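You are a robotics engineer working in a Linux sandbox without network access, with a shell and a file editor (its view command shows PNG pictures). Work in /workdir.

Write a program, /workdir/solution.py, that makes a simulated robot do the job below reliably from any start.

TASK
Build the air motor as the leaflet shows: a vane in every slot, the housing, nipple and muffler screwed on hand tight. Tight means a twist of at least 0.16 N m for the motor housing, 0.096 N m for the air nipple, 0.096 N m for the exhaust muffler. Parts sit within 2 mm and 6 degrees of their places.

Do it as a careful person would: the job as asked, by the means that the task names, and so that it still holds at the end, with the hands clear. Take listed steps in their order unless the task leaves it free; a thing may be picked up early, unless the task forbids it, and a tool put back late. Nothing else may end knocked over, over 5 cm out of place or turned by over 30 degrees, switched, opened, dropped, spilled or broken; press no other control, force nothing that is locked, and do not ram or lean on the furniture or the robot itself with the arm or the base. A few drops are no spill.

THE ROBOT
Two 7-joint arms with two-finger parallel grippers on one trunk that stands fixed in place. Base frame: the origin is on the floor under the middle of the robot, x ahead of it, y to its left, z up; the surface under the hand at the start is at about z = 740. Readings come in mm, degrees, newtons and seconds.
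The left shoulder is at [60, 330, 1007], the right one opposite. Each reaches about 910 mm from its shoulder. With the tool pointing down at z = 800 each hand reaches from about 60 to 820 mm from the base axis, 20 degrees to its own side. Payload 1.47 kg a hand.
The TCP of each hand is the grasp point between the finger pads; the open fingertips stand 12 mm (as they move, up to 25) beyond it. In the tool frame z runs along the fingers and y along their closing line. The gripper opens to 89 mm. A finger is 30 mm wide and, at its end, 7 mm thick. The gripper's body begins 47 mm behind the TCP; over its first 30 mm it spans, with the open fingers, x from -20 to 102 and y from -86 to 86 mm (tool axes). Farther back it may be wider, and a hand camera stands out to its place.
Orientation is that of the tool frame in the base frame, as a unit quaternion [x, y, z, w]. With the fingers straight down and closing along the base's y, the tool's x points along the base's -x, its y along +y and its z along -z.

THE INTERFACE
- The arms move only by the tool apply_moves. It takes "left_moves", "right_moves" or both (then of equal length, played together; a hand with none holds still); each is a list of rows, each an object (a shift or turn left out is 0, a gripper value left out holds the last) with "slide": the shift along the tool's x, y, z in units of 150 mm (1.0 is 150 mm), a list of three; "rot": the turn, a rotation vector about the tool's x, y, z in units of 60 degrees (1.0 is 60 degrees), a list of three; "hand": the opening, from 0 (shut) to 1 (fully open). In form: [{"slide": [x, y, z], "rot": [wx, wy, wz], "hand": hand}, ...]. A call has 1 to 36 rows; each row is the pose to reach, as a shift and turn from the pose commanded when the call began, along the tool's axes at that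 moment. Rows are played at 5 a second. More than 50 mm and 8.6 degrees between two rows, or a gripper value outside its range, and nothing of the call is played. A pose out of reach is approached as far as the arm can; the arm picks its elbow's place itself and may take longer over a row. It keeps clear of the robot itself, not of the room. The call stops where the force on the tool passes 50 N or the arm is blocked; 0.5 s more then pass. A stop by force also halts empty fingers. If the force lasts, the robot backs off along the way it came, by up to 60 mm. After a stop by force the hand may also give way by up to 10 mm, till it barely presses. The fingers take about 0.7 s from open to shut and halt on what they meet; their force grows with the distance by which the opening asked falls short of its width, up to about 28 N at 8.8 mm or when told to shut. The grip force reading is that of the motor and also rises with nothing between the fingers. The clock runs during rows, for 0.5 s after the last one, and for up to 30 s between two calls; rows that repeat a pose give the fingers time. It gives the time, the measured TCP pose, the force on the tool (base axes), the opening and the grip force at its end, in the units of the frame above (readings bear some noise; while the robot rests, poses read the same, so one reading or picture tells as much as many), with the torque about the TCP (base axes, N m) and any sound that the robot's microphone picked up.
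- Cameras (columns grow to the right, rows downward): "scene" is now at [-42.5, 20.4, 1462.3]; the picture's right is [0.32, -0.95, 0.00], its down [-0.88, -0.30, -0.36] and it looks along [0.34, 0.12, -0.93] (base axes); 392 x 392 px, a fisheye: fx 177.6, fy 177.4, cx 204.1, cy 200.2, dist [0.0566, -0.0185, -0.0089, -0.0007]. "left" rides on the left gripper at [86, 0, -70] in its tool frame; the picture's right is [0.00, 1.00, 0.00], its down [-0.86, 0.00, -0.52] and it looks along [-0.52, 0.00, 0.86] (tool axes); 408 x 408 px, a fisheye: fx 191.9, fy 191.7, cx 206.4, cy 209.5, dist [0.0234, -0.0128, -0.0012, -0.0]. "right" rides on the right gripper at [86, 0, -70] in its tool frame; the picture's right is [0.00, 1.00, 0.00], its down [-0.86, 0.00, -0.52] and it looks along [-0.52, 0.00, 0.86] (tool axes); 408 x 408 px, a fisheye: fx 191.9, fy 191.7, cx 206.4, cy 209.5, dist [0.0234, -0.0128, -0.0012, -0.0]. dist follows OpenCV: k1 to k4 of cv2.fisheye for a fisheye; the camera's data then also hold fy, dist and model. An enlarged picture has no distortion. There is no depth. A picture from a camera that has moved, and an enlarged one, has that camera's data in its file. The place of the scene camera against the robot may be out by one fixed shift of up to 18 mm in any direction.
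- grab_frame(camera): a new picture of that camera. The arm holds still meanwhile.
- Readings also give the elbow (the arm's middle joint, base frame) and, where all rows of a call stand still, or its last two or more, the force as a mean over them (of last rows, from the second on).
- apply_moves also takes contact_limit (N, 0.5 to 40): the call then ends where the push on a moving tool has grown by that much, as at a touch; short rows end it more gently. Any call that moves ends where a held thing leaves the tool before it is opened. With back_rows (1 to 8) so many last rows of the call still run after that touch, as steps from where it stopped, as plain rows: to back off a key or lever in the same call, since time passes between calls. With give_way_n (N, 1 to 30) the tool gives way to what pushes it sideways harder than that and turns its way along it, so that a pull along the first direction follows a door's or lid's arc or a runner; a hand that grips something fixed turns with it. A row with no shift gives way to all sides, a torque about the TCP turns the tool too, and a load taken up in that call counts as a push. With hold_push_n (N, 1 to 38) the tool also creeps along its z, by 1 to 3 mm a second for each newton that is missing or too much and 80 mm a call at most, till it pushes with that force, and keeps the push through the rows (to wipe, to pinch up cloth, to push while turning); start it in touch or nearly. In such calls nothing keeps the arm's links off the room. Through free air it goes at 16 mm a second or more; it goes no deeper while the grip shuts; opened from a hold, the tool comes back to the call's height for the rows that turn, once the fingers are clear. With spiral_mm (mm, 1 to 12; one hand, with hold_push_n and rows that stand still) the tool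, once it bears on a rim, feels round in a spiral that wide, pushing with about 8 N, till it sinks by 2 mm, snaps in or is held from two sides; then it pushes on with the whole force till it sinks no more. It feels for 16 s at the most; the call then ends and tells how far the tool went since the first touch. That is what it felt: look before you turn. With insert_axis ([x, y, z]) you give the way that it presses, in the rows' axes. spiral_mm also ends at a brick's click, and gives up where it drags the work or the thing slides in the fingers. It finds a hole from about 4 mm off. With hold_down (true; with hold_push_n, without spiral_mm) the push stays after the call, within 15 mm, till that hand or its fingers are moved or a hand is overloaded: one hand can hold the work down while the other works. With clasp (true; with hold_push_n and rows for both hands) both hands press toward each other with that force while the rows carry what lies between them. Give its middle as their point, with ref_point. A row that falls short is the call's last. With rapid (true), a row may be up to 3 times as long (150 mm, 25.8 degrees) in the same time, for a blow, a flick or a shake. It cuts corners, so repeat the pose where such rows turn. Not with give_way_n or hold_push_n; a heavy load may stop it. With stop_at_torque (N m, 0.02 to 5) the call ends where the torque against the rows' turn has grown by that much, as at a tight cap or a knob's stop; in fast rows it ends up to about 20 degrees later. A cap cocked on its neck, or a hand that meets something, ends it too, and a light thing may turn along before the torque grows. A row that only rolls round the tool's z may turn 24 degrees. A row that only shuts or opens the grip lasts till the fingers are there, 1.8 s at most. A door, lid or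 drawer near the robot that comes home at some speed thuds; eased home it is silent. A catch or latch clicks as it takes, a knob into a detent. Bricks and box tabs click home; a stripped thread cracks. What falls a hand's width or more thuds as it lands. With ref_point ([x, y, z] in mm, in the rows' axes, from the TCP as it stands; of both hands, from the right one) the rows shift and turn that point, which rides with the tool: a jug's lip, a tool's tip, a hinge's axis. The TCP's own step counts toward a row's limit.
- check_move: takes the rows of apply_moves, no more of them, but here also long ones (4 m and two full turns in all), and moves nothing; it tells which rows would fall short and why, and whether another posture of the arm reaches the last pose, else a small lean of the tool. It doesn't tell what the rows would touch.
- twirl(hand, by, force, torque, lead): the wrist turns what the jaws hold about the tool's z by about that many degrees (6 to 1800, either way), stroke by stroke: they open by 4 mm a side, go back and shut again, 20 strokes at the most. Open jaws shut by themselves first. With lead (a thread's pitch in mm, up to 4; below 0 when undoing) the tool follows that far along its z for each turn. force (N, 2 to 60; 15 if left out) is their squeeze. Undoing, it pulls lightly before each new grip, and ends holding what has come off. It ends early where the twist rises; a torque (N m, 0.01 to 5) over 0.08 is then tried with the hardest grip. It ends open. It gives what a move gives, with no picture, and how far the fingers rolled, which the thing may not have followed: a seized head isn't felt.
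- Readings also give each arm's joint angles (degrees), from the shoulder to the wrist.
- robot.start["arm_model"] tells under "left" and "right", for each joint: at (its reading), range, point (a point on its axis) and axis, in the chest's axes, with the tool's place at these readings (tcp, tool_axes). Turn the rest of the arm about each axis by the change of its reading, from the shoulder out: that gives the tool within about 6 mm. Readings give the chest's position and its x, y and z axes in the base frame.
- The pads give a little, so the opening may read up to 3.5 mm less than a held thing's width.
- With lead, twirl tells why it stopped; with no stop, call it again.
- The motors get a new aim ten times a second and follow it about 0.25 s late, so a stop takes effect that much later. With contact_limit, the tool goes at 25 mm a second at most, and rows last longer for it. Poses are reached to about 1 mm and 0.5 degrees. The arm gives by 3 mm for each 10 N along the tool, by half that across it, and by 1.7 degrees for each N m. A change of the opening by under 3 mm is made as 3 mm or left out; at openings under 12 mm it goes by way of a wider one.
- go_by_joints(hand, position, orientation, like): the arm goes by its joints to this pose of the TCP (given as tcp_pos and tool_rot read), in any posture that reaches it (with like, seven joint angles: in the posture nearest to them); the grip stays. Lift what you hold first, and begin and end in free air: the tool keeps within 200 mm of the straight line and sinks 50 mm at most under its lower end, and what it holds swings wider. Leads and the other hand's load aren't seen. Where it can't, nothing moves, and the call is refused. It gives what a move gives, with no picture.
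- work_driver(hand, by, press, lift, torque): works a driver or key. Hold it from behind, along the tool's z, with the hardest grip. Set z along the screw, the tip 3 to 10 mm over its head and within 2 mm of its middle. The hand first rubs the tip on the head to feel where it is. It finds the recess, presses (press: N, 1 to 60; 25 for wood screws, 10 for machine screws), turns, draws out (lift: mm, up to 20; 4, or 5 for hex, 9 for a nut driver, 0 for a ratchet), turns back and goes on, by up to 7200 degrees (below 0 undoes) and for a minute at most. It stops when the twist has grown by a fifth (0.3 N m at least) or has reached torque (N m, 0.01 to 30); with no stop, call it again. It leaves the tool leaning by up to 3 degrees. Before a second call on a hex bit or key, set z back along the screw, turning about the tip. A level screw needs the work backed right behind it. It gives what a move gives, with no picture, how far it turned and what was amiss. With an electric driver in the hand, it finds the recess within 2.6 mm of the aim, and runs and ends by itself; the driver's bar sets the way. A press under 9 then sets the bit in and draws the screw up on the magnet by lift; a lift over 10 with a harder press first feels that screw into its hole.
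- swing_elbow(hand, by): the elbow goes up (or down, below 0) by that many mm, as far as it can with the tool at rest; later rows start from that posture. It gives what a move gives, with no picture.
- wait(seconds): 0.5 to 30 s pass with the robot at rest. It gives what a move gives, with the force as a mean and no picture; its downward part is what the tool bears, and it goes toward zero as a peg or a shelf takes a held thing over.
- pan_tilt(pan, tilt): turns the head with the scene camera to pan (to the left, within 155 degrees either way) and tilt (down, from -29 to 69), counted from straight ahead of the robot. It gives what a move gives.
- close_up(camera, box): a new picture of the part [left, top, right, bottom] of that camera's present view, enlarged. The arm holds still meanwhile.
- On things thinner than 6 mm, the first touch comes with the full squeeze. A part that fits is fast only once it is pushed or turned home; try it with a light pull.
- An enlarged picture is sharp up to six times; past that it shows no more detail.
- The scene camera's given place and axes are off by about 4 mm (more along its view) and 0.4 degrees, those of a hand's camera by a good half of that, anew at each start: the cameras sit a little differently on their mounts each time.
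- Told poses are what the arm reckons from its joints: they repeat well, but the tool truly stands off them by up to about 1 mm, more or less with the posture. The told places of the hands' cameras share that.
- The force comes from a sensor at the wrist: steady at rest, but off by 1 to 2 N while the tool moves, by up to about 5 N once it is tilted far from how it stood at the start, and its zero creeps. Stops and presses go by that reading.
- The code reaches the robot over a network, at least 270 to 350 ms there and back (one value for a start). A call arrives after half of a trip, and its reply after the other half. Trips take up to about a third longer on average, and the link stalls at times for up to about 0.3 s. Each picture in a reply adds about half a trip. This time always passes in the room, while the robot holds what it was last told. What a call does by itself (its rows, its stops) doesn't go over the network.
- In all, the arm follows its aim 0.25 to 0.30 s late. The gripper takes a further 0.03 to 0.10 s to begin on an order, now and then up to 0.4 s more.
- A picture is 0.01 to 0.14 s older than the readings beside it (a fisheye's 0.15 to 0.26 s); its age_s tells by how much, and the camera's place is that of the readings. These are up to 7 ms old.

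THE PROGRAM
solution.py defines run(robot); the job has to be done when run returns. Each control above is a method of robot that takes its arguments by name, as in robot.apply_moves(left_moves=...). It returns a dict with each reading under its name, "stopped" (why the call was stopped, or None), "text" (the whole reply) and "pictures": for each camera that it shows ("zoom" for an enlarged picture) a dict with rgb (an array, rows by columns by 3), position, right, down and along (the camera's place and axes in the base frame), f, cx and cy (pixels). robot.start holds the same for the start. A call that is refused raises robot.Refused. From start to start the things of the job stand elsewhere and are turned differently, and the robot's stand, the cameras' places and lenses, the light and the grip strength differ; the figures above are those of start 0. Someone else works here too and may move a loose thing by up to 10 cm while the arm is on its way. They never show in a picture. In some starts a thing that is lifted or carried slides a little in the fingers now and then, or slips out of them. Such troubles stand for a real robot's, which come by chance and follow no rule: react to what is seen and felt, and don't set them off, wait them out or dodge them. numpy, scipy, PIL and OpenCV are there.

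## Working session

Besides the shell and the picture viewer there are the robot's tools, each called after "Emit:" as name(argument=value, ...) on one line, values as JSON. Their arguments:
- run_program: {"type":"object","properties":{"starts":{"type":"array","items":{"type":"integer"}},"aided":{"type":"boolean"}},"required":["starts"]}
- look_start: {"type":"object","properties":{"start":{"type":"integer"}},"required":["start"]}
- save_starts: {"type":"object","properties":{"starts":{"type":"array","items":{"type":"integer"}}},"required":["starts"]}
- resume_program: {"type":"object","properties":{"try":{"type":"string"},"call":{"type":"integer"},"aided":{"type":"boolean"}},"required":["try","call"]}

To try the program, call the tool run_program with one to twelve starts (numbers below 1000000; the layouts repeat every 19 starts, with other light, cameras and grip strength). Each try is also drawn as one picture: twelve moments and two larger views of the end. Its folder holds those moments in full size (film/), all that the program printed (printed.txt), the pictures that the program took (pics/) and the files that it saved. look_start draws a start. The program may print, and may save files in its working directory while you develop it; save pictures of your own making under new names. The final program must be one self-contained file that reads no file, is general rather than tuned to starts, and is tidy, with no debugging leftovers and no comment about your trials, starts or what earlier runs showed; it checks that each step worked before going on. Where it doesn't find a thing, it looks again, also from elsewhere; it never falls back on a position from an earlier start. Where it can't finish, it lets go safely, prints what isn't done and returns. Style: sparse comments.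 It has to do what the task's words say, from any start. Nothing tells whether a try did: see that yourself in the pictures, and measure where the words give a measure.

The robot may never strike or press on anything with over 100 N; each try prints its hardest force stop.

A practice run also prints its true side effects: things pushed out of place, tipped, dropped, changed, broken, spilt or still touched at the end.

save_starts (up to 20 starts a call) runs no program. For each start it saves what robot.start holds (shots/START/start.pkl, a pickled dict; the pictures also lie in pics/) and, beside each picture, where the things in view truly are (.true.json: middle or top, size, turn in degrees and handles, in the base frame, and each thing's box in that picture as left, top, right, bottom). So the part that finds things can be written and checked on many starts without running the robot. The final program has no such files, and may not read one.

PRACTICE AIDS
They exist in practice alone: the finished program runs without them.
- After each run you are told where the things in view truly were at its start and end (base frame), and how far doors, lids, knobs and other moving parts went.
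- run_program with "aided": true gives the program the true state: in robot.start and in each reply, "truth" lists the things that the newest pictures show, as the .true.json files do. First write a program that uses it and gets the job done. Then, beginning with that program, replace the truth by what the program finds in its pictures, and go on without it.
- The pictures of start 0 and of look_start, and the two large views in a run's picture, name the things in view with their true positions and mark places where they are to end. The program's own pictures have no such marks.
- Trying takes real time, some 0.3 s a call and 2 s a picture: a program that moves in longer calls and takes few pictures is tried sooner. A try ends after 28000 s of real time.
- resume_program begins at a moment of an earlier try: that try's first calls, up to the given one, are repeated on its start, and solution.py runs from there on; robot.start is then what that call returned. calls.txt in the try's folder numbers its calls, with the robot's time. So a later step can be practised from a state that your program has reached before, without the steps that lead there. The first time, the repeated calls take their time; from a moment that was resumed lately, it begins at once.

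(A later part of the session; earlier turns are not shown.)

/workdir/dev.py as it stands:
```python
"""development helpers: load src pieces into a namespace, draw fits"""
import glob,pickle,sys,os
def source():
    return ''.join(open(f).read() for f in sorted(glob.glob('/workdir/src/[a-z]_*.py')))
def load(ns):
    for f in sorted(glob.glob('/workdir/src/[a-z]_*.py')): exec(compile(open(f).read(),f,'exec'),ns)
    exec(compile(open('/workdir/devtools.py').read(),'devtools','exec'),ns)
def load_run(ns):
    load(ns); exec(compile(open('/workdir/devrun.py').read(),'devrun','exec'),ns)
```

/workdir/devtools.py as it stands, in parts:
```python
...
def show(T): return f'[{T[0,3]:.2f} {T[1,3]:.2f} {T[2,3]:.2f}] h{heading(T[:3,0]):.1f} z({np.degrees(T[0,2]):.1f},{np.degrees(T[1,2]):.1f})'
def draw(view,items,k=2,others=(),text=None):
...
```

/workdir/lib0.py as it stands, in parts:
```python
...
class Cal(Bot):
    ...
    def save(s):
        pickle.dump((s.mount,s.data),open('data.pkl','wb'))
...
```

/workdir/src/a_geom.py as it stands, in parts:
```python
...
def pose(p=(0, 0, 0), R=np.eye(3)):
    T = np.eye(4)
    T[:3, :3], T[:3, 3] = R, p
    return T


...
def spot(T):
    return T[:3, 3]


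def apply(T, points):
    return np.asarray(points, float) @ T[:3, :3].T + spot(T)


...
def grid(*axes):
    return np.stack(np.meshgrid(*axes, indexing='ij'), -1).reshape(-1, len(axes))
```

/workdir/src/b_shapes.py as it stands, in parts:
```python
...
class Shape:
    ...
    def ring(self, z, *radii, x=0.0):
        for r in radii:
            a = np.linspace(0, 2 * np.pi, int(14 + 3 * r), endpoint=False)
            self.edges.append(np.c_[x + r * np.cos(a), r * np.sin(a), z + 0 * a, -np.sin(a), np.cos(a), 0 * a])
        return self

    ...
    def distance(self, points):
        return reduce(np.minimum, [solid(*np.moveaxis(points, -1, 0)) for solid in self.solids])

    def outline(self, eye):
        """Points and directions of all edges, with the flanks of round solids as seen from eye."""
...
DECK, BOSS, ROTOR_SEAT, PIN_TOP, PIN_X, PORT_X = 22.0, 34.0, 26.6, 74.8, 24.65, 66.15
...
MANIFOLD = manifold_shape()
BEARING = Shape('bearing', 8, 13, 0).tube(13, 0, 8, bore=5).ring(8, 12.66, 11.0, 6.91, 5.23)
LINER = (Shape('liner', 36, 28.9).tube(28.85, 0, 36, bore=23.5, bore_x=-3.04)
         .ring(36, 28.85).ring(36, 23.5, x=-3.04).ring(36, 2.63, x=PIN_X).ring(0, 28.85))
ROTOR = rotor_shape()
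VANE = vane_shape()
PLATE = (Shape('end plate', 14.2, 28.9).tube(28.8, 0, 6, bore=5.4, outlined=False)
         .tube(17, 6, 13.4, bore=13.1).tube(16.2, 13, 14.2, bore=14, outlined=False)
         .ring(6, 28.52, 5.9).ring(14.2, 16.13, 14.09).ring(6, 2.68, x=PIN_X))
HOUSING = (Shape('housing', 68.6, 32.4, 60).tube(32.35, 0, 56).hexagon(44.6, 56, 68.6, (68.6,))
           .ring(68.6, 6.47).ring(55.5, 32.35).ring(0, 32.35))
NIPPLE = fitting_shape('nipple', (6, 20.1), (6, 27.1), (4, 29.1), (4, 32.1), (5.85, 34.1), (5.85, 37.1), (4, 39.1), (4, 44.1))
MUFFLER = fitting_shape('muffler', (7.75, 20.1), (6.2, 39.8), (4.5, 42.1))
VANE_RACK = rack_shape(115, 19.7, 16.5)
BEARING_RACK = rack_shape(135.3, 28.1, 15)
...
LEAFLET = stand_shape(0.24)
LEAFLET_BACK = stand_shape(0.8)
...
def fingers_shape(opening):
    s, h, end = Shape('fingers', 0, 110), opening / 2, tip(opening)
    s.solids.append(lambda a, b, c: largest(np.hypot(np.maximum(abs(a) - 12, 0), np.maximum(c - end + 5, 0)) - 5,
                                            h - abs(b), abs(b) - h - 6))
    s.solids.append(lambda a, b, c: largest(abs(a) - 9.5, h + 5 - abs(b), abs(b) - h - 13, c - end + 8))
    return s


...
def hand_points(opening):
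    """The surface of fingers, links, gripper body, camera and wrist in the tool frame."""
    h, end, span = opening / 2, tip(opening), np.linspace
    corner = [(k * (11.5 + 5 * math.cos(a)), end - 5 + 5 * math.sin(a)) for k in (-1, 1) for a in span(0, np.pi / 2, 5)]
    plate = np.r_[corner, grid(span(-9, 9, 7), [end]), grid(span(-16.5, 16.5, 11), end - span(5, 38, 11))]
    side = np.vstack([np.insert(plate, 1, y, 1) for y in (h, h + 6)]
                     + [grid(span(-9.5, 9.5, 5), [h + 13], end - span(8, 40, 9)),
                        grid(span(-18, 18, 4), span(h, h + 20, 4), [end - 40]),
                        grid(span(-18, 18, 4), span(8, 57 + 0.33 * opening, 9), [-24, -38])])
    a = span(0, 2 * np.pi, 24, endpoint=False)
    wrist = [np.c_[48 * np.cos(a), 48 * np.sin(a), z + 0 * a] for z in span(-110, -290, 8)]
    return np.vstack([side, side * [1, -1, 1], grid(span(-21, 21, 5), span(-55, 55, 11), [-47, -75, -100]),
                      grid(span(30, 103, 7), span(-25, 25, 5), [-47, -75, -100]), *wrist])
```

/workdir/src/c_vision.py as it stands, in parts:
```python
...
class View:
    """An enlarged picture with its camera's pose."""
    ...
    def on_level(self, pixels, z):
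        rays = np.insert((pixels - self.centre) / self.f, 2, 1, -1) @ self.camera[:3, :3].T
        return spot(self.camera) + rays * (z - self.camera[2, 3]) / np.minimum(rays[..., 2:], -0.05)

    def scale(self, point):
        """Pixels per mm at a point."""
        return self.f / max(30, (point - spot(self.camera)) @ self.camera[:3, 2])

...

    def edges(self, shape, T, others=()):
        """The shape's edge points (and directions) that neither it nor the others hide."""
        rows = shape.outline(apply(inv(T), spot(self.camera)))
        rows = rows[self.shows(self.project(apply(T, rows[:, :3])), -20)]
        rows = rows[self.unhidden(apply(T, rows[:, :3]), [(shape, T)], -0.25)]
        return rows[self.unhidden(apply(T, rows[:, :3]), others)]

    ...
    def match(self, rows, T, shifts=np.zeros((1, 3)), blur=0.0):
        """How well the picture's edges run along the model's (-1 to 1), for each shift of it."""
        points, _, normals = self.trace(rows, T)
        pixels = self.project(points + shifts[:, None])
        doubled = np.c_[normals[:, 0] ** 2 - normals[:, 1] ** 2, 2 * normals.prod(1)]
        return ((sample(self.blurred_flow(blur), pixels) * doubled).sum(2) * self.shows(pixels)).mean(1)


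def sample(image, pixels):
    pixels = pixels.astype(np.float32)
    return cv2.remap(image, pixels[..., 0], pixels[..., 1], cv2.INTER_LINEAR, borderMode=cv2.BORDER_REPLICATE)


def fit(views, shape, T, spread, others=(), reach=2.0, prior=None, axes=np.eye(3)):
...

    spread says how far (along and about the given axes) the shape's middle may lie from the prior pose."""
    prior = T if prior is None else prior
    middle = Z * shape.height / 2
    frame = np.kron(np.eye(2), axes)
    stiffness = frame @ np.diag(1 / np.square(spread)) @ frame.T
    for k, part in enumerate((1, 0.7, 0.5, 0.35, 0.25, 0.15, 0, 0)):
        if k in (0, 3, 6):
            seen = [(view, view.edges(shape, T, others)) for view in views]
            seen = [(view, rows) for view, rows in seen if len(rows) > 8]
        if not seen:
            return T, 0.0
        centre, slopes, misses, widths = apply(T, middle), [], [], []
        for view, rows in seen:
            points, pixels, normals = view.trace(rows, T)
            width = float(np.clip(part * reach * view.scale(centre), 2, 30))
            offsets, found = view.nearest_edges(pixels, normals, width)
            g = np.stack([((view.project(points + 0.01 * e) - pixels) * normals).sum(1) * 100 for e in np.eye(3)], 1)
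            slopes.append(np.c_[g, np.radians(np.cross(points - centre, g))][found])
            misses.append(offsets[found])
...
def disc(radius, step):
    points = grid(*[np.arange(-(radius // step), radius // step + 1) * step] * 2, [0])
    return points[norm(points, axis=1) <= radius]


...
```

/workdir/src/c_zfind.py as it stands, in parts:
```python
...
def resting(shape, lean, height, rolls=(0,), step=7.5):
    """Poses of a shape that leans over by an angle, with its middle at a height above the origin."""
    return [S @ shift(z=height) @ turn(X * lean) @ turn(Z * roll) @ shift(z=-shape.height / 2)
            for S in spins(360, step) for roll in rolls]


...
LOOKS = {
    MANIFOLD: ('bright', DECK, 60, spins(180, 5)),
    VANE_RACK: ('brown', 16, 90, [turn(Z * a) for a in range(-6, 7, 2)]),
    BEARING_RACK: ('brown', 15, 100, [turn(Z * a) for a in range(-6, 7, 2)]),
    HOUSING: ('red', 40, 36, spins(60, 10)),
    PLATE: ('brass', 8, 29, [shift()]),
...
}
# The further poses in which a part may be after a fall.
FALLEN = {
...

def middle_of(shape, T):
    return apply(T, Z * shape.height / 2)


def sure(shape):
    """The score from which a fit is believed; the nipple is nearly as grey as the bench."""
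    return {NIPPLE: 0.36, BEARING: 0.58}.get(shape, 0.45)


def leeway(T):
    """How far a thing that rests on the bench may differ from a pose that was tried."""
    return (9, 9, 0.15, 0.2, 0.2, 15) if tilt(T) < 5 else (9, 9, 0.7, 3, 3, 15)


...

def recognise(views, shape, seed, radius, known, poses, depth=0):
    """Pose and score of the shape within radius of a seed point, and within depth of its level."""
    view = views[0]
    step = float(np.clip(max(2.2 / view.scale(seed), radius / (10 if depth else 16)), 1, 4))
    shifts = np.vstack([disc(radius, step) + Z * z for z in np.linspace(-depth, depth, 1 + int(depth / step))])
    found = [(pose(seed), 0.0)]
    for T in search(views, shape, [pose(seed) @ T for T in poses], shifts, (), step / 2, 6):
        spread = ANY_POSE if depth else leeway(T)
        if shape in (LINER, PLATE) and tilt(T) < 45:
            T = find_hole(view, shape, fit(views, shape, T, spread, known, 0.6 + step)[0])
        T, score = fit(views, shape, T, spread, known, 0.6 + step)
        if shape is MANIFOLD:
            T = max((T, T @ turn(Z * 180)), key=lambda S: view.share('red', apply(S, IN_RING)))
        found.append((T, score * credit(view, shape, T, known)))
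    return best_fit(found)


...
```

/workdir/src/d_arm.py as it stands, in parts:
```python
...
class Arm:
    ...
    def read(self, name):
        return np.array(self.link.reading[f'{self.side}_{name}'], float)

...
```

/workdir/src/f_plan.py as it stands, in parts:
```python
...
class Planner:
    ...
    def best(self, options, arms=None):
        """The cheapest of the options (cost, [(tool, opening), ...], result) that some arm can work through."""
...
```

```bash
cd /workdir && cp -r src old/src_c
python3 - <<'E'
import re
def sub(f,a,b,n=1):
    s=open(f).read(); assert s.count(a)>=1,(f,a); open(f,'w').write(s.replace(a,b) if n==0 else s.replace(a,b,n))
f='src/b_shapes.py'
sub(f,""".ring(8, 12.66, 11.0, 6.91, 5.23)
""",""".ring(8, 12.66, 11.0, 6.91, 5.23).ring(0, 12.66, 11.0, 6.91, 5.23)
""")
sub(f,""".ring(36, 2.63, x=PIN_X).ring(0, 28.85))""",""".ring(36, 2.63, x=PIN_X).ring(0, 28.85).ring(0, 23.5, x=-3.04))""")
sub(f,""".ring(6, 2.68, x=PIN_X))""",""".ring(6, 2.68, x=PIN_X).ring(0, 28.6, 5.9))""")
sub(f,""".ring(0, 32.35))""",""".ring(0, 32.35, 29.6))""")
sub(f,"""np.maximum(abs(a) - 12, 0), np.maximum(c - end + 5, 0)) - 5,""","""np.maximum(abs(a) - 14, 0), np.maximum(c - end + 3, 0)) - 3,""")
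sub(f,"""(k * (11.5 + 5 * math.cos(a)), end - 5 + 5 * math.sin(a))""","""(k * (13.9 + 2.6 * math.cos(a)), end - 2.6 + 2.6 * math.sin(a))""")
f='src/c_vision.py'
sub(f,'''    def edges(self, shape, T, others=()):
        """The shape's edge points (and directions) that neither it nor the others hide."""
        rows = shape.outline(apply(inv(T), spot(self.camera)))
''','''    def edges(self, shape, T, others=(), most=9999):
        """The shape's edge points (and directions) that neither it nor the others hide."""
        rows = shape.outline(apply(inv(T), spot(self.camera)))
        rows = rows[::1 + len(rows) // most]
''')
sub(f,'''        seen = [(view, view.edges(shape, T, others)) for view in views]
        scores = [view.match(rows[::1 + len(rows) // 120], T, shifts, blur * view.scale(spot(T)))
                  for view, rows in seen if len(rows) > 12]
''','''        seen = [(view, view.edges(shape, T, others, 250)) for view in views]
        scores = [view.match(rows, T, shifts, blur * view.scale(spot(T))) for view, rows in seen if len(rows) > 12]
''')
f='src/c_zfind.py'
s=open(f).read()
a=s.index('# The further poses in which'); b=s.index('IN_RING')
s=s[:a]+'''# How a part may lie after a fall: its greatest lean, the step between leans, and its turns about its own axis.
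TUMBLES = {HOUSING: (180, 15, (0, 30)), PLATE: (180, 15, (0,)), LINER: (90, 15, (0, 120, 240)), ROTOR: (120, 12, (0, 30)),
           MUFFLER: (120, 12, (0, 30)), NIPPLE: (120, 10, (0, 30)), BEARING: (90, 15, (0,)), VANE: (90, 10, (0, 45, 90, 135))}
'''+s[b:]
a=s.index('def recognise(')
s=s[:a]+'''def relief(centre, reach, bench, known):
    """A function that tells the height of the bench or of what stands on it, thin things aside."""
    span = np.arange(-reach, reach, 2.0)
    cells = grid(span, span, np.arange(0, 100, 2.0)) + np.r_[centre[:2], bench]
    heights = np.where(room(cells, known, 1) < 0.5, cells[:, 2], bench).reshape(len(span), len(span), -1).max(2)
    heights = cv2.erode(heights.T.astype(np.float32), np.ones((3, 3)))
    return lambda points: sample(heights, (points[..., :2] - centre[:2] + reach) / 2)


def likely_poses(view, shape, seed, radius, bench, known):
    """Out of all the ways in which a part may rest near a seed point, the ones that suit a picture best."""
    most, stride, rolls = TUMBLES[shape]
    height = relief(seed, radius + shape.radius + shape.height / 2, bench, known)
    step = max(1.2, shape.radius / 11, radius / 22)
    shifts, hull, found = disc(radius, step), np.vstack(shape.edges)[:, :3], []
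    for lean in range(0, most + 1, stride):
        for T in resting(shape, lean, 0, rolls, stride / max(math.sin(math.radians(lean)), 0.3)):
            points = apply(pose(seed) @ T, hull[::1 + len(hull) // 60])
            rises = (height(points + shifts[:, None]) - points[:, 2]).max(1)
            T = pose(seed + Z * rises[len(rises) // 2]) @ T
            shifts[:, 2] = rises - rises[len(rises) // 2]
            rows = view.edges(shape, T, (), 150)
            if len(rows) > 12:
                scores = view.match(rows, T, shifts, 0.6 * step * view.scale(spot(T)))
                found.append((scores.max(), pose(shifts[scores.argmax()]) @ T))
    return [T for _, T in sorted(found, key=lambda item: -item[0])[:25]]


'''+s[a:]
s=s.replace('''def middle_of(shape, T):
    return apply(T, Z * shape.height / 2)
''','''def middle_of(shape, T):
    return apply(T, Z * shape.height / 2)


def room(points, things, most=30.0):
    """How far each point is from the nearest of the things."""
    gaps = np.full(points.shape[:-1], float(most))
    for shape, T in things:
        near = norm(points - middle_of(shape, T), axis=-1) < math.hypot(shape.radius, shape.height / 2) + 1.5 * most
        if near.any():
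            gaps[near] = np.minimum(gaps[near], shape.distance(apply(inv(T), points[near])))
    return gaps
''')
open(f,'w').write(s)
E
cat > t15.py <<'E'
import dev; dev.load(globals())
import sys,time
run=sys.argv[1]; want=[int(a) for a in sys.argv[2:]]
V=pickle.load(open(f'runs/{run}/views.pkl','rb'))
NAMES={v.name:v for v in globals().values() if isinstance(v,Shape)}
def shp(n,S):
    if n in globals(): return globals()[n]
    if n=='rack': return VANE_RACK if S[1,3]>100 else BEARING_RACK
    if n=='stand': return LEAFLET if S[1,3]>100 else LEAFLET_BACK
    return NAMES[n]
out=[]
for e in V:
    n,kind,name,d,F,T,others,tr=e
    if n not in want or kind not in('confirm','inspect'): continue
    views=[View(*x) for x in (d if kind=='inspect' else [d])]; shape=NAMES[name]
    known=[(shp(k,S),S) for k,S in others if k and k!='fingers']
    seed=views[0].on_level(views[0].centre*0+views[0].size/2,740+LOOKS[shape][1]+10) if kind=='confirm' else spot(F)
    t=time.time(); P=likely_poses(views[0],shape,seed,30+shape.radius/2,740,known); t1=time.time()-t
    T,score=recognise(views,shape,np.zeros(3),4,known,P,4) if 0 else recognise(views,shape,seed,4,known,[pose(-seed)@S for S in P],4)
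    print(n,kind,name,f'{score:.2f}',show(T),middle_of(shape,T),f'{t1:.1f}s {time.time()-t-t1:.1f}s',flush=True)
    out.append(draw(views[0],[(shape,T)],1,known,f'{n} {score:.2f}'))
while len(out)%4: out.append(out[0]*0)
Image.fromarray(np.vstack([np.hstack([cv2.resize(x,(400,400)) for x in out[i:i+4]]) for i in range(0,len(out),4)])).save('pics/v.png')
E
OMP_NUM_THREADS=1 python3 t15.py 026_start38 119 121 122 145 146 187 259 316 342 141 167 269
```

```text
119 confirm liner 0.79 [651.19 -57.37 768.33] h124.7 z(-5.7,-13.6) [649.4  -61.64 785.72] 3.5s 0.5s
121 confirm liner 0.75 [785.39 -66.89 803.45] h3.4 z(0.2,57.3) [785.46 -48.91 802.75] 3.5s 0.3s
122 confirm liner 0.78 [651.36 -57.41 768.75] h124.7 z(-5.7,-13.6) [649.55 -61.67 786.14] 3.6s 0.4s
141 inspect liner 0.73 [651.46 -55.86 768.62] h124.2 z(-5.9,-13.8) [649.6  -60.2  785.99] 3.2s 1.5s
145 confirm liner 0.86 [651.64 -57.32 768.05] h124.6 z(-5.7,-13.6) [649.85 -61.59 785.44] 3.3s 0.4s
146 confirm liner 0.50 [376.02 -60.01 771.63] h179.8 z(0.2,57.3) [376.1  -42.01 771.75] 3.0s 0.2s
167 inspect liner 0.79 [651.57 -55.97 768.70] h123.6 z(-6.0,-14.1) [649.67 -60.4  786.04] 2.8s 1.4s
187 confirm liner 0.59 [392.56 -18.00 764.47] h-178.9 z(-1.1,57.3) [392.2   -0.01 764.37] 2.9s 0.2s
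259 confirm liner 0.80 [652.02 -53.60 769.22] h124.8 z(-5.9,-14.3) [650.16 -58.09 786.55] 3.0s 0.6s
269 inspect liner 0.79 [651.20 -56.08 768.67] h123.6 z(-6.1,-13.8) [649.28 -60.41 786.04] 2.9s 1.3s
316 confirm liner 0.84 [652.18 -57.75 768.85] h123.3 z(-6.5,-13.5) [650.13 -61.99 786.23] 2.9s 0.6s
342 confirm liner 0.61 [760.14 13.58 761.83] h84.5 z(38.5,-2.7) [772.22  12.74 775.14] 3.0s 0.2s
```

View /workdir/pics/v.png

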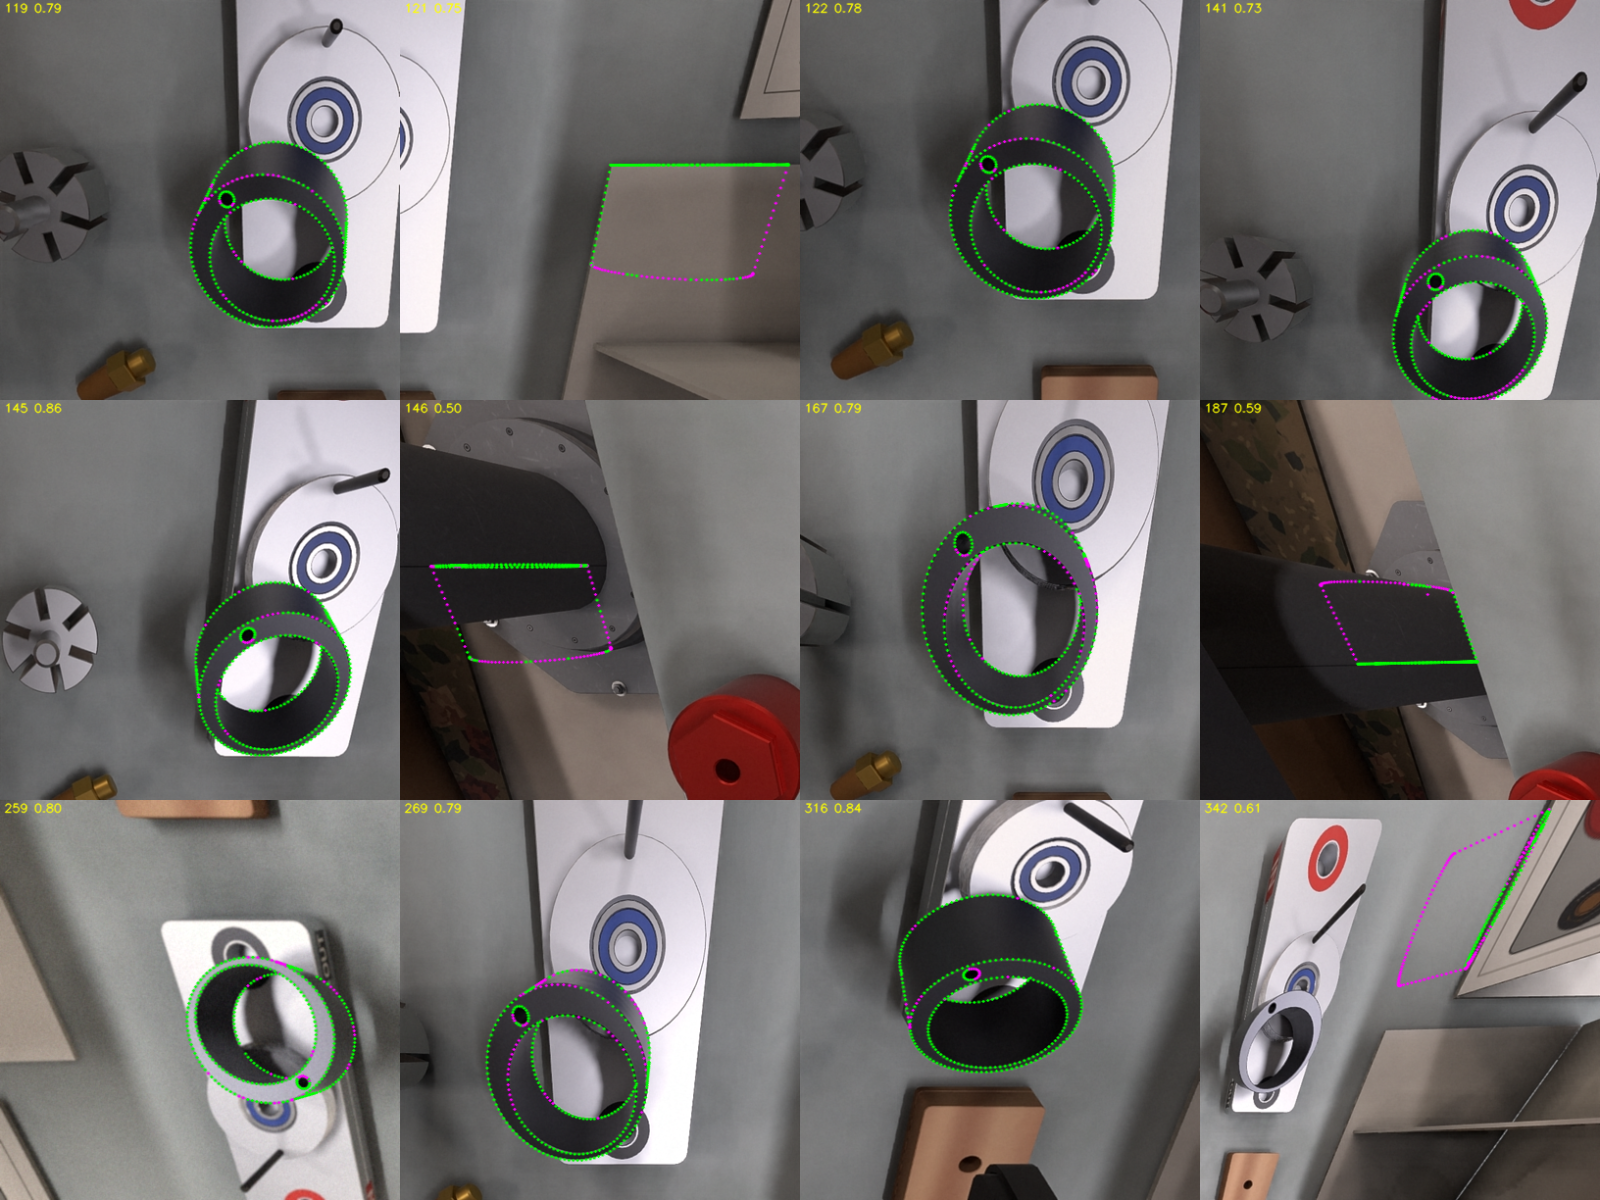

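```bash
cd /workdir && ls && wc -l src/* && cat src/a_geom.py src/b_shapes.py
```

```text
__pycache__
cal.py
dev.py
devrun.py
devtools.py
fake.py
full.py
kin.py
layouts.py
lib0.py
lint.py
mont.py
old
par.sh
pics
runs
shots
solution.py
src
start0
t1.py
t10.py
t11.py
t12.py
t13.py
t14.py
t15.py
t2.py
t3.py
t4.py
t5.py
t6.py
t7.py
t8.py
t9.py
   83 src/a_geom.py
  191 src/b_shapes.py
  182 src/c_vision.py
  146 src/c_zfind.py
  197 src/d_arm.py
  295 src/e_cell.py
  142 src/f_plan.py
  257 src/g_hands.py
  264 src/h_job.py
 1757 total
"""Builds the air motor with two arms, guided by edge models of the parts in the hand cameras."""
import math
from collections import namedtuple
from contextlib import suppress
from functools import cached_property, lru_cache, reduce
from itertools import product

import cv2
import numpy as np
from scipy.spatial.transform import Rotation

inv = np.linalg.inv
norm = np.linalg.norm
X, Y, Z = np.eye(3)


class Trouble(Exception):
    """A step did not work and may be tried again."""


class Impasse(Trouble):
    """There is no use in trying again."""


# ---------------------------------------------------------------- poses (4 x 4, mm and degrees)

def pose(p=(0, 0, 0), R=np.eye(3)):
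    T = np.eye(4)
    T[:3, :3], T[:3, 3] = R, p
    return T


def shift(x=0.0, y=0.0, z=0.0):
    return pose((x, y, z))


def turn(vector):
    return pose(R=cv2.Rodrigues(np.radians(np.asarray(vector, float)))[0])


def turn_of(T):
    return Rotation.from_matrix(T[:3, :3]).as_rotvec(degrees=True)


def spot(T):
    return T[:3, 3]


def apply(T, points):
    return np.asarray(points, float) @ T[:3, :3].T + spot(T)


def unit(v):
    return v / (norm(v, axis=-1, keepdims=True) + 1e-12)


def angle(a, b):
    return math.degrees(math.acos(np.clip(unit(a) @ unit(b), -1, 1)))


def heading(v):
    return math.degrees(math.atan2(v[1], v[0]))


def tilt(T):
    return angle(T[:3, 2], Z)


def wrap(degrees, period=360):
    return (degrees + period / 2) % period - period / 2


def aim(yaw=0.0, pitch=0.0):
    """Tool turned downward; at yaw 0 the camera is on the -x side and pitch leans the fingers to +x."""
    return turn(Z * yaw) @ turn(Y * (180 - pitch))


def yaw_of(tool):
    return heading(tool[:3, 1]) - 90


def grid(*axes):
    return np.stack(np.meshgrid(*axes, indexing='ij'), -1).reshape(-1, len(axes))


# ---------------------------------------------------------------- shapes

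def largest(*values):
    return reduce(np.maximum, values)


class Shape:
    """A thing in its own frame: solids for sight lines and clearance, edges for finding it in pictures."""

    def __init__(self, name, height=0.0, radius=0.0, period=360):
        self.name, self.height, self.radius, self.period = name, height, radius, period
        self.solids, self.flanks, self.edges = [], [], []

    def tube(self, r, z0, z1, bore=-99, x=0.0, bore_x=0.0, outlined=True):
        self.solids.append(lambda a, b, c: largest(np.hypot(a - x, b) - r, bore - np.hypot(a - bore_x, b), z0 - c, c - z1))
        if outlined:
            self.flanks.append((x, r, z0, r, z1))
        return self

    def lathe(self, *profile):
        radii, levels = zip(*profile)
        self.solids.append(lambda a, b, c: largest(np.hypot(a, b) - np.interp(c, levels, radii), levels[0] - c, c - levels[-1]))
        self.flanks += [(0, *low, *high) for low, high in zip(profile, profile[1:])]
        for r, z in profile:
            self.ring(z, r)
        return self

    def block(self, xs, ys, zs):
        self.solids.append(lambda a, b, c: largest(xs[0] - a, a - xs[1], ys[0] - b, b - ys[1], zs[0] - c, c - zs[1]))
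        return self

    def hexagon(self, across, z0, z1, levels):
        self.solids.append(lambda a, b, c: largest(np.maximum(abs(b), abs(a) * 0.866 + abs(b) * 0.5) - across / 2,
                                                   z0 - c, c - z1))
        corners = [turn(Z * 60 * k)[:3, 0] * across / math.sqrt(3) for k in range(7)]
        for a, b in zip(corners, corners[1:]):
            for z in levels:
                self.line(a + Z * z, b + Z * z)
            self.line(a + Z * z0, a + Z * z1)
        return self

    def ring(self, z, *radii, x=0.0):
        for r in radii:
            a = np.linspace(0, 2 * np.pi, int(14 + 3 * r), endpoint=False)
            self.edges.append(np.c_[x + r * np.cos(a), r * np.sin(a), z + 0 * a, -np.sin(a), np.cos(a), 0 * a])
        return self

    def line(self, a, b, step=1.3):
        self.edges.append(line(a, b, step))
        return self

    def distance(self, points):
        return reduce(np.minimum, [solid(*np.moveaxis(points, -1, 0)) for solid in self.solids])

    def outline(self, eye):
        """Points and directions of all edges, with the flanks of round solids as seen from eye."""
        rows = list(self.edges)
        for x, r0, z0, r1, z1 in self.flanks:
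            d = eye - X * x
            lean = (r0 + (r1 - r0) * (d[2] - z0) / (z1 - z0)) / (norm(d[:2]) + 1e-6)
            for side in (-1, 1) if abs(lean) < 0.9 else ():
                out = turn(Z * (heading(d) + side * math.degrees(math.acos(lean))))[:3, 0]
                rows.append(line(X * x + out * r0 + Z * z0, X * x + out * r1 + Z * z1, 1.3 + r0 / 25))
        return np.vstack(rows)


def line(a, b, step):
    a, b = np.array(a, float), np.array(b, float)
    n = max(1, int(norm(b - a) / step))
    along = (np.arange(n)[:, None] + 1) / (n + 1)
    return np.c_[a + along * (b - a), np.tile(unit(b - a), (n, 1))]


# Heights above the manifold's foot; its x axis points to the dowel pin and the red IN port.
DECK, BOSS, ROTOR_SEAT, PIN_TOP, PIN_X, PORT_X = 22.0, 34.0, 26.6, 74.8, 24.65, 66.15


def manifold_shape():
    s = Shape('manifold', BOSS, 86).block((-82, 82), (-33, 33), (0, DECK))
    s.tube(29, DECK, BOSS, bore=13.1, outlined=False).tube(1.9, BOSS, PIN_TOP, x=PIN_X)
    s.ring(BOSS - 0.35, 28.62, 14.2)
    for k in (-1, 1):
        s.ring(DECK, 13.15, 7.9, x=k * PORT_X)
        s.line((-77, k * 32.85, DECK), (77, k * 32.85, DECK), 2.5).line((k * 81.9, -28, DECK), (k * 81.9, 28, DECK), 2.5)
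    return s


def rotor_shape():
    s = Shape('rotor', 79.4, 20, 60).tube(5, 0, 7.6, outlined=False).tube(20, 7.6, 43.2).tube(4.95, 43.2, 78.3)
    s.ring(79.4, 3.6).ring(7.6, 19.7)
    for k in range(6):
        T = turn(Z * 60 * k)
        s.line(*apply(T, [(8.83, -2.05, 43.2), (8.83, 2.05, 43.2)]), 1.0)
        for y in (-2.05, 2.05):
            s.line(*apply(T, [(8.83, y, 43.2), (19.6, y, 43.2)]), 1.0)
        a = np.radians(np.linspace(10, 50, 8) + 60 * k)
        s.edges.append(np.c_[19.7 * np.cos(a), 19.7 * np.sin(a), 43.2 + 0 * a, -np.sin(a), np.cos(a), 0 * a])
    return s


def vane_shape():
    s = Shape('vane', 35.6, 5.2, 180).block((-5, 5), (-1.5, 1.5), (0, 35.6))
    for k, z in product((-1, 1), (0, 35.6)):
        s.line((-5, 1.5 * k, z), (5, 1.5 * k, z), 0.9).line((5 * k, -1.5, z), (5 * k, 1.5, z), 0.5)
    for x, y in product((-5, 5), (-1.5, 1.5)):
        s.line((x, y, 0), (x, y, 35.6))
    return s


def fitting_shape(name, *top):
    s = Shape(name, top[-1][1], 10, 60).lathe((5.1, 0), (6.2, 1.2), (6.2, 8.8)).lathe(*top)
    return s.hexagon(17.05, 8.8, 20.1, (9.67, 19.35))


def rack_shape(long, wide, high):
    s = Shape('rack', high, long + 5, 180).block((-wide, wide), (-long, long), (0, high))
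    for k in (-1, 1):
        s.line((k * wide, -long, high), (k * wide, long, high), 4).line((-wide, k * long, high), (wide, k * long, high))
    return s


def stand_shape(lean):
    """The room that a leaflet stand takes behind its front edge."""
    s = Shape('stand', 0, 500).line((0, -150, 0), (0, 150, 0), 3)
    s.solids.append(lambda a, b, c: largest((np.minimum(lean * c, 120) - a) / math.hypot(1, lean), abs(b) - 260, c - 270))
    return s


MANIFOLD = manifold_shape()
BEARING = Shape('bearing', 8, 13, 0).tube(13, 0, 8, bore=5).ring(8, 12.66, 11.0, 6.91, 5.23).ring(0, 12.66, 11.0, 6.91, 5.23)
LINER = (Shape('liner', 36, 28.9).tube(28.85, 0, 36, bore=23.5, bore_x=-3.04)
         .ring(36, 28.85).ring(36, 23.5, x=-3.04).ring(36, 2.63, x=PIN_X).ring(0, 28.85).ring(0, 23.5, x=-3.04))
ROTOR = rotor_shape()
VANE = vane_shape()
PLATE = (Shape('end plate', 14.2, 28.9).tube(28.8, 0, 6, bore=5.4, outlined=False)
         .tube(17, 6, 13.4, bore=13.1).tube(16.2, 13, 14.2, bore=14, outlined=False)
         .ring(6, 28.52, 5.9).ring(14.2, 16.13, 14.09).ring(6, 2.68, x=PIN_X).ring(0, 28.6, 5.9))
HOUSING = (Shape('housing', 68.6, 32.4, 60).tube(32.35, 0, 56).hexagon(44.6, 56, 68.6, (68.6,))
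           .ring(68.6, 6.47).ring(55.5, 32.35).ring(0, 32.35, 29.6))
NIPPLE = fitting_shape('nipple', (6, 20.1), (6, 27.1), (4, 29.1), (4, 32.1), (5.85, 34.1), (5.85, 37.1), (4, 39.1), (4, 44.1))
MUFFLER = fitting_shape('muffler', (7.75, 20.1), (6.2, 39.8), (4.5, 42.1))
VANE_RACK = rack_shape(115, 19.7, 16.5)
BEARING_RACK = rack_shape(135.3, 28.1, 15)
RACK_PLACES = {VANE_RACK: [(VANE, shift(y=y, z=3.9)) for y in range(-90, 91, 36)],
               BEARING_RACK: [(BEARING, shift(y=y, z=24)) for y in (42.5, -13.5)]}
LEAFLET = stand_shape(0.24)
LEAFLET_BACK = stand_shape(0.8)


def tip(opening):
    """How far the fingertips stand beyond the TCP."""
    return math.sqrt(55 ** 2 - (opening / 2 - 9.03) ** 2) - 29.84


def open_fingers_shape():
    s = Shape('fingers')
    for k in (-1, 1):
        s.line((-13.5, 44.06 * k, -16), (-13.5, 44.06 * k, 6)).line((-9, 44.06 * k, 10), (9, 44.06 * k, 10))
        s.line((17.5, 50.44 * k, -6), (17.5, 50.44 * k, 5)).line((9.5, 57.3 * k, -17), (9.5, 57.3 * k, -5))
        s.line((16.2, 46.2 * k, 9.35), (16.2, 49.9 * k, 9.35), 0.4)
    return s


OPEN_FINGERS = open_fingers_shape()


@lru_cache(maxsize=None)
def fingers_shape(opening):
    s, h, end = Shape('fingers', 0, 110), opening / 2, tip(opening)
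    s.solids.append(lambda a, b, c: largest(np.hypot(np.maximum(abs(a) - 14, 0), np.maximum(c - end + 3, 0)) - 3,
                                            h - abs(b), abs(b) - h - 6))
    s.solids.append(lambda a, b, c: largest(abs(a) - 9.5, h + 5 - abs(b), abs(b) - h - 13, c - end + 8))
    return s


@lru_cache(maxsize=None)
def hand_points(opening):
    """The surface of fingers, links, gripper body, camera and wrist in the tool frame."""
    h, end, span = opening / 2, tip(opening), np.linspace
    corner = [(k * (13.9 + 2.6 * math.cos(a)), end - 2.6 + 2.6 * math.sin(a)) for k in (-1, 1) for a in span(0, np.pi / 2, 5)]
    plate = np.r_[corner, grid(span(-9, 9, 7), [end]), grid(span(-16.5, 16.5, 11), end - span(5, 38, 11))]
    side = np.vstack([np.insert(plate, 1, y, 1) for y in (h, h + 6)]
                     + [grid(span(-9.5, 9.5, 5), [h + 13], end - span(8, 40, 9)),
                        grid(span(-18, 18, 4), span(h, h + 20, 4), [end - 40]),
                        grid(span(-18, 18, 4), span(8, 57 + 0.33 * opening, 9), [-24, -38])])
    a = span(0, 2 * np.pi, 24, endpoint=False)
    wrist = [np.c_[48 * np.cos(a), 48 * np.sin(a), z + 0 * a] for z in span(-110, -290, 8)]
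    return np.vstack([side, side * [1, -1, 1], grid(span(-21, 21, 5), span(-55, 55, 11), [-47, -75, -100]),
                      grid(span(30, 103, 7), span(-25, 25, 5), [-47, -75, -100]), *wrist])
```

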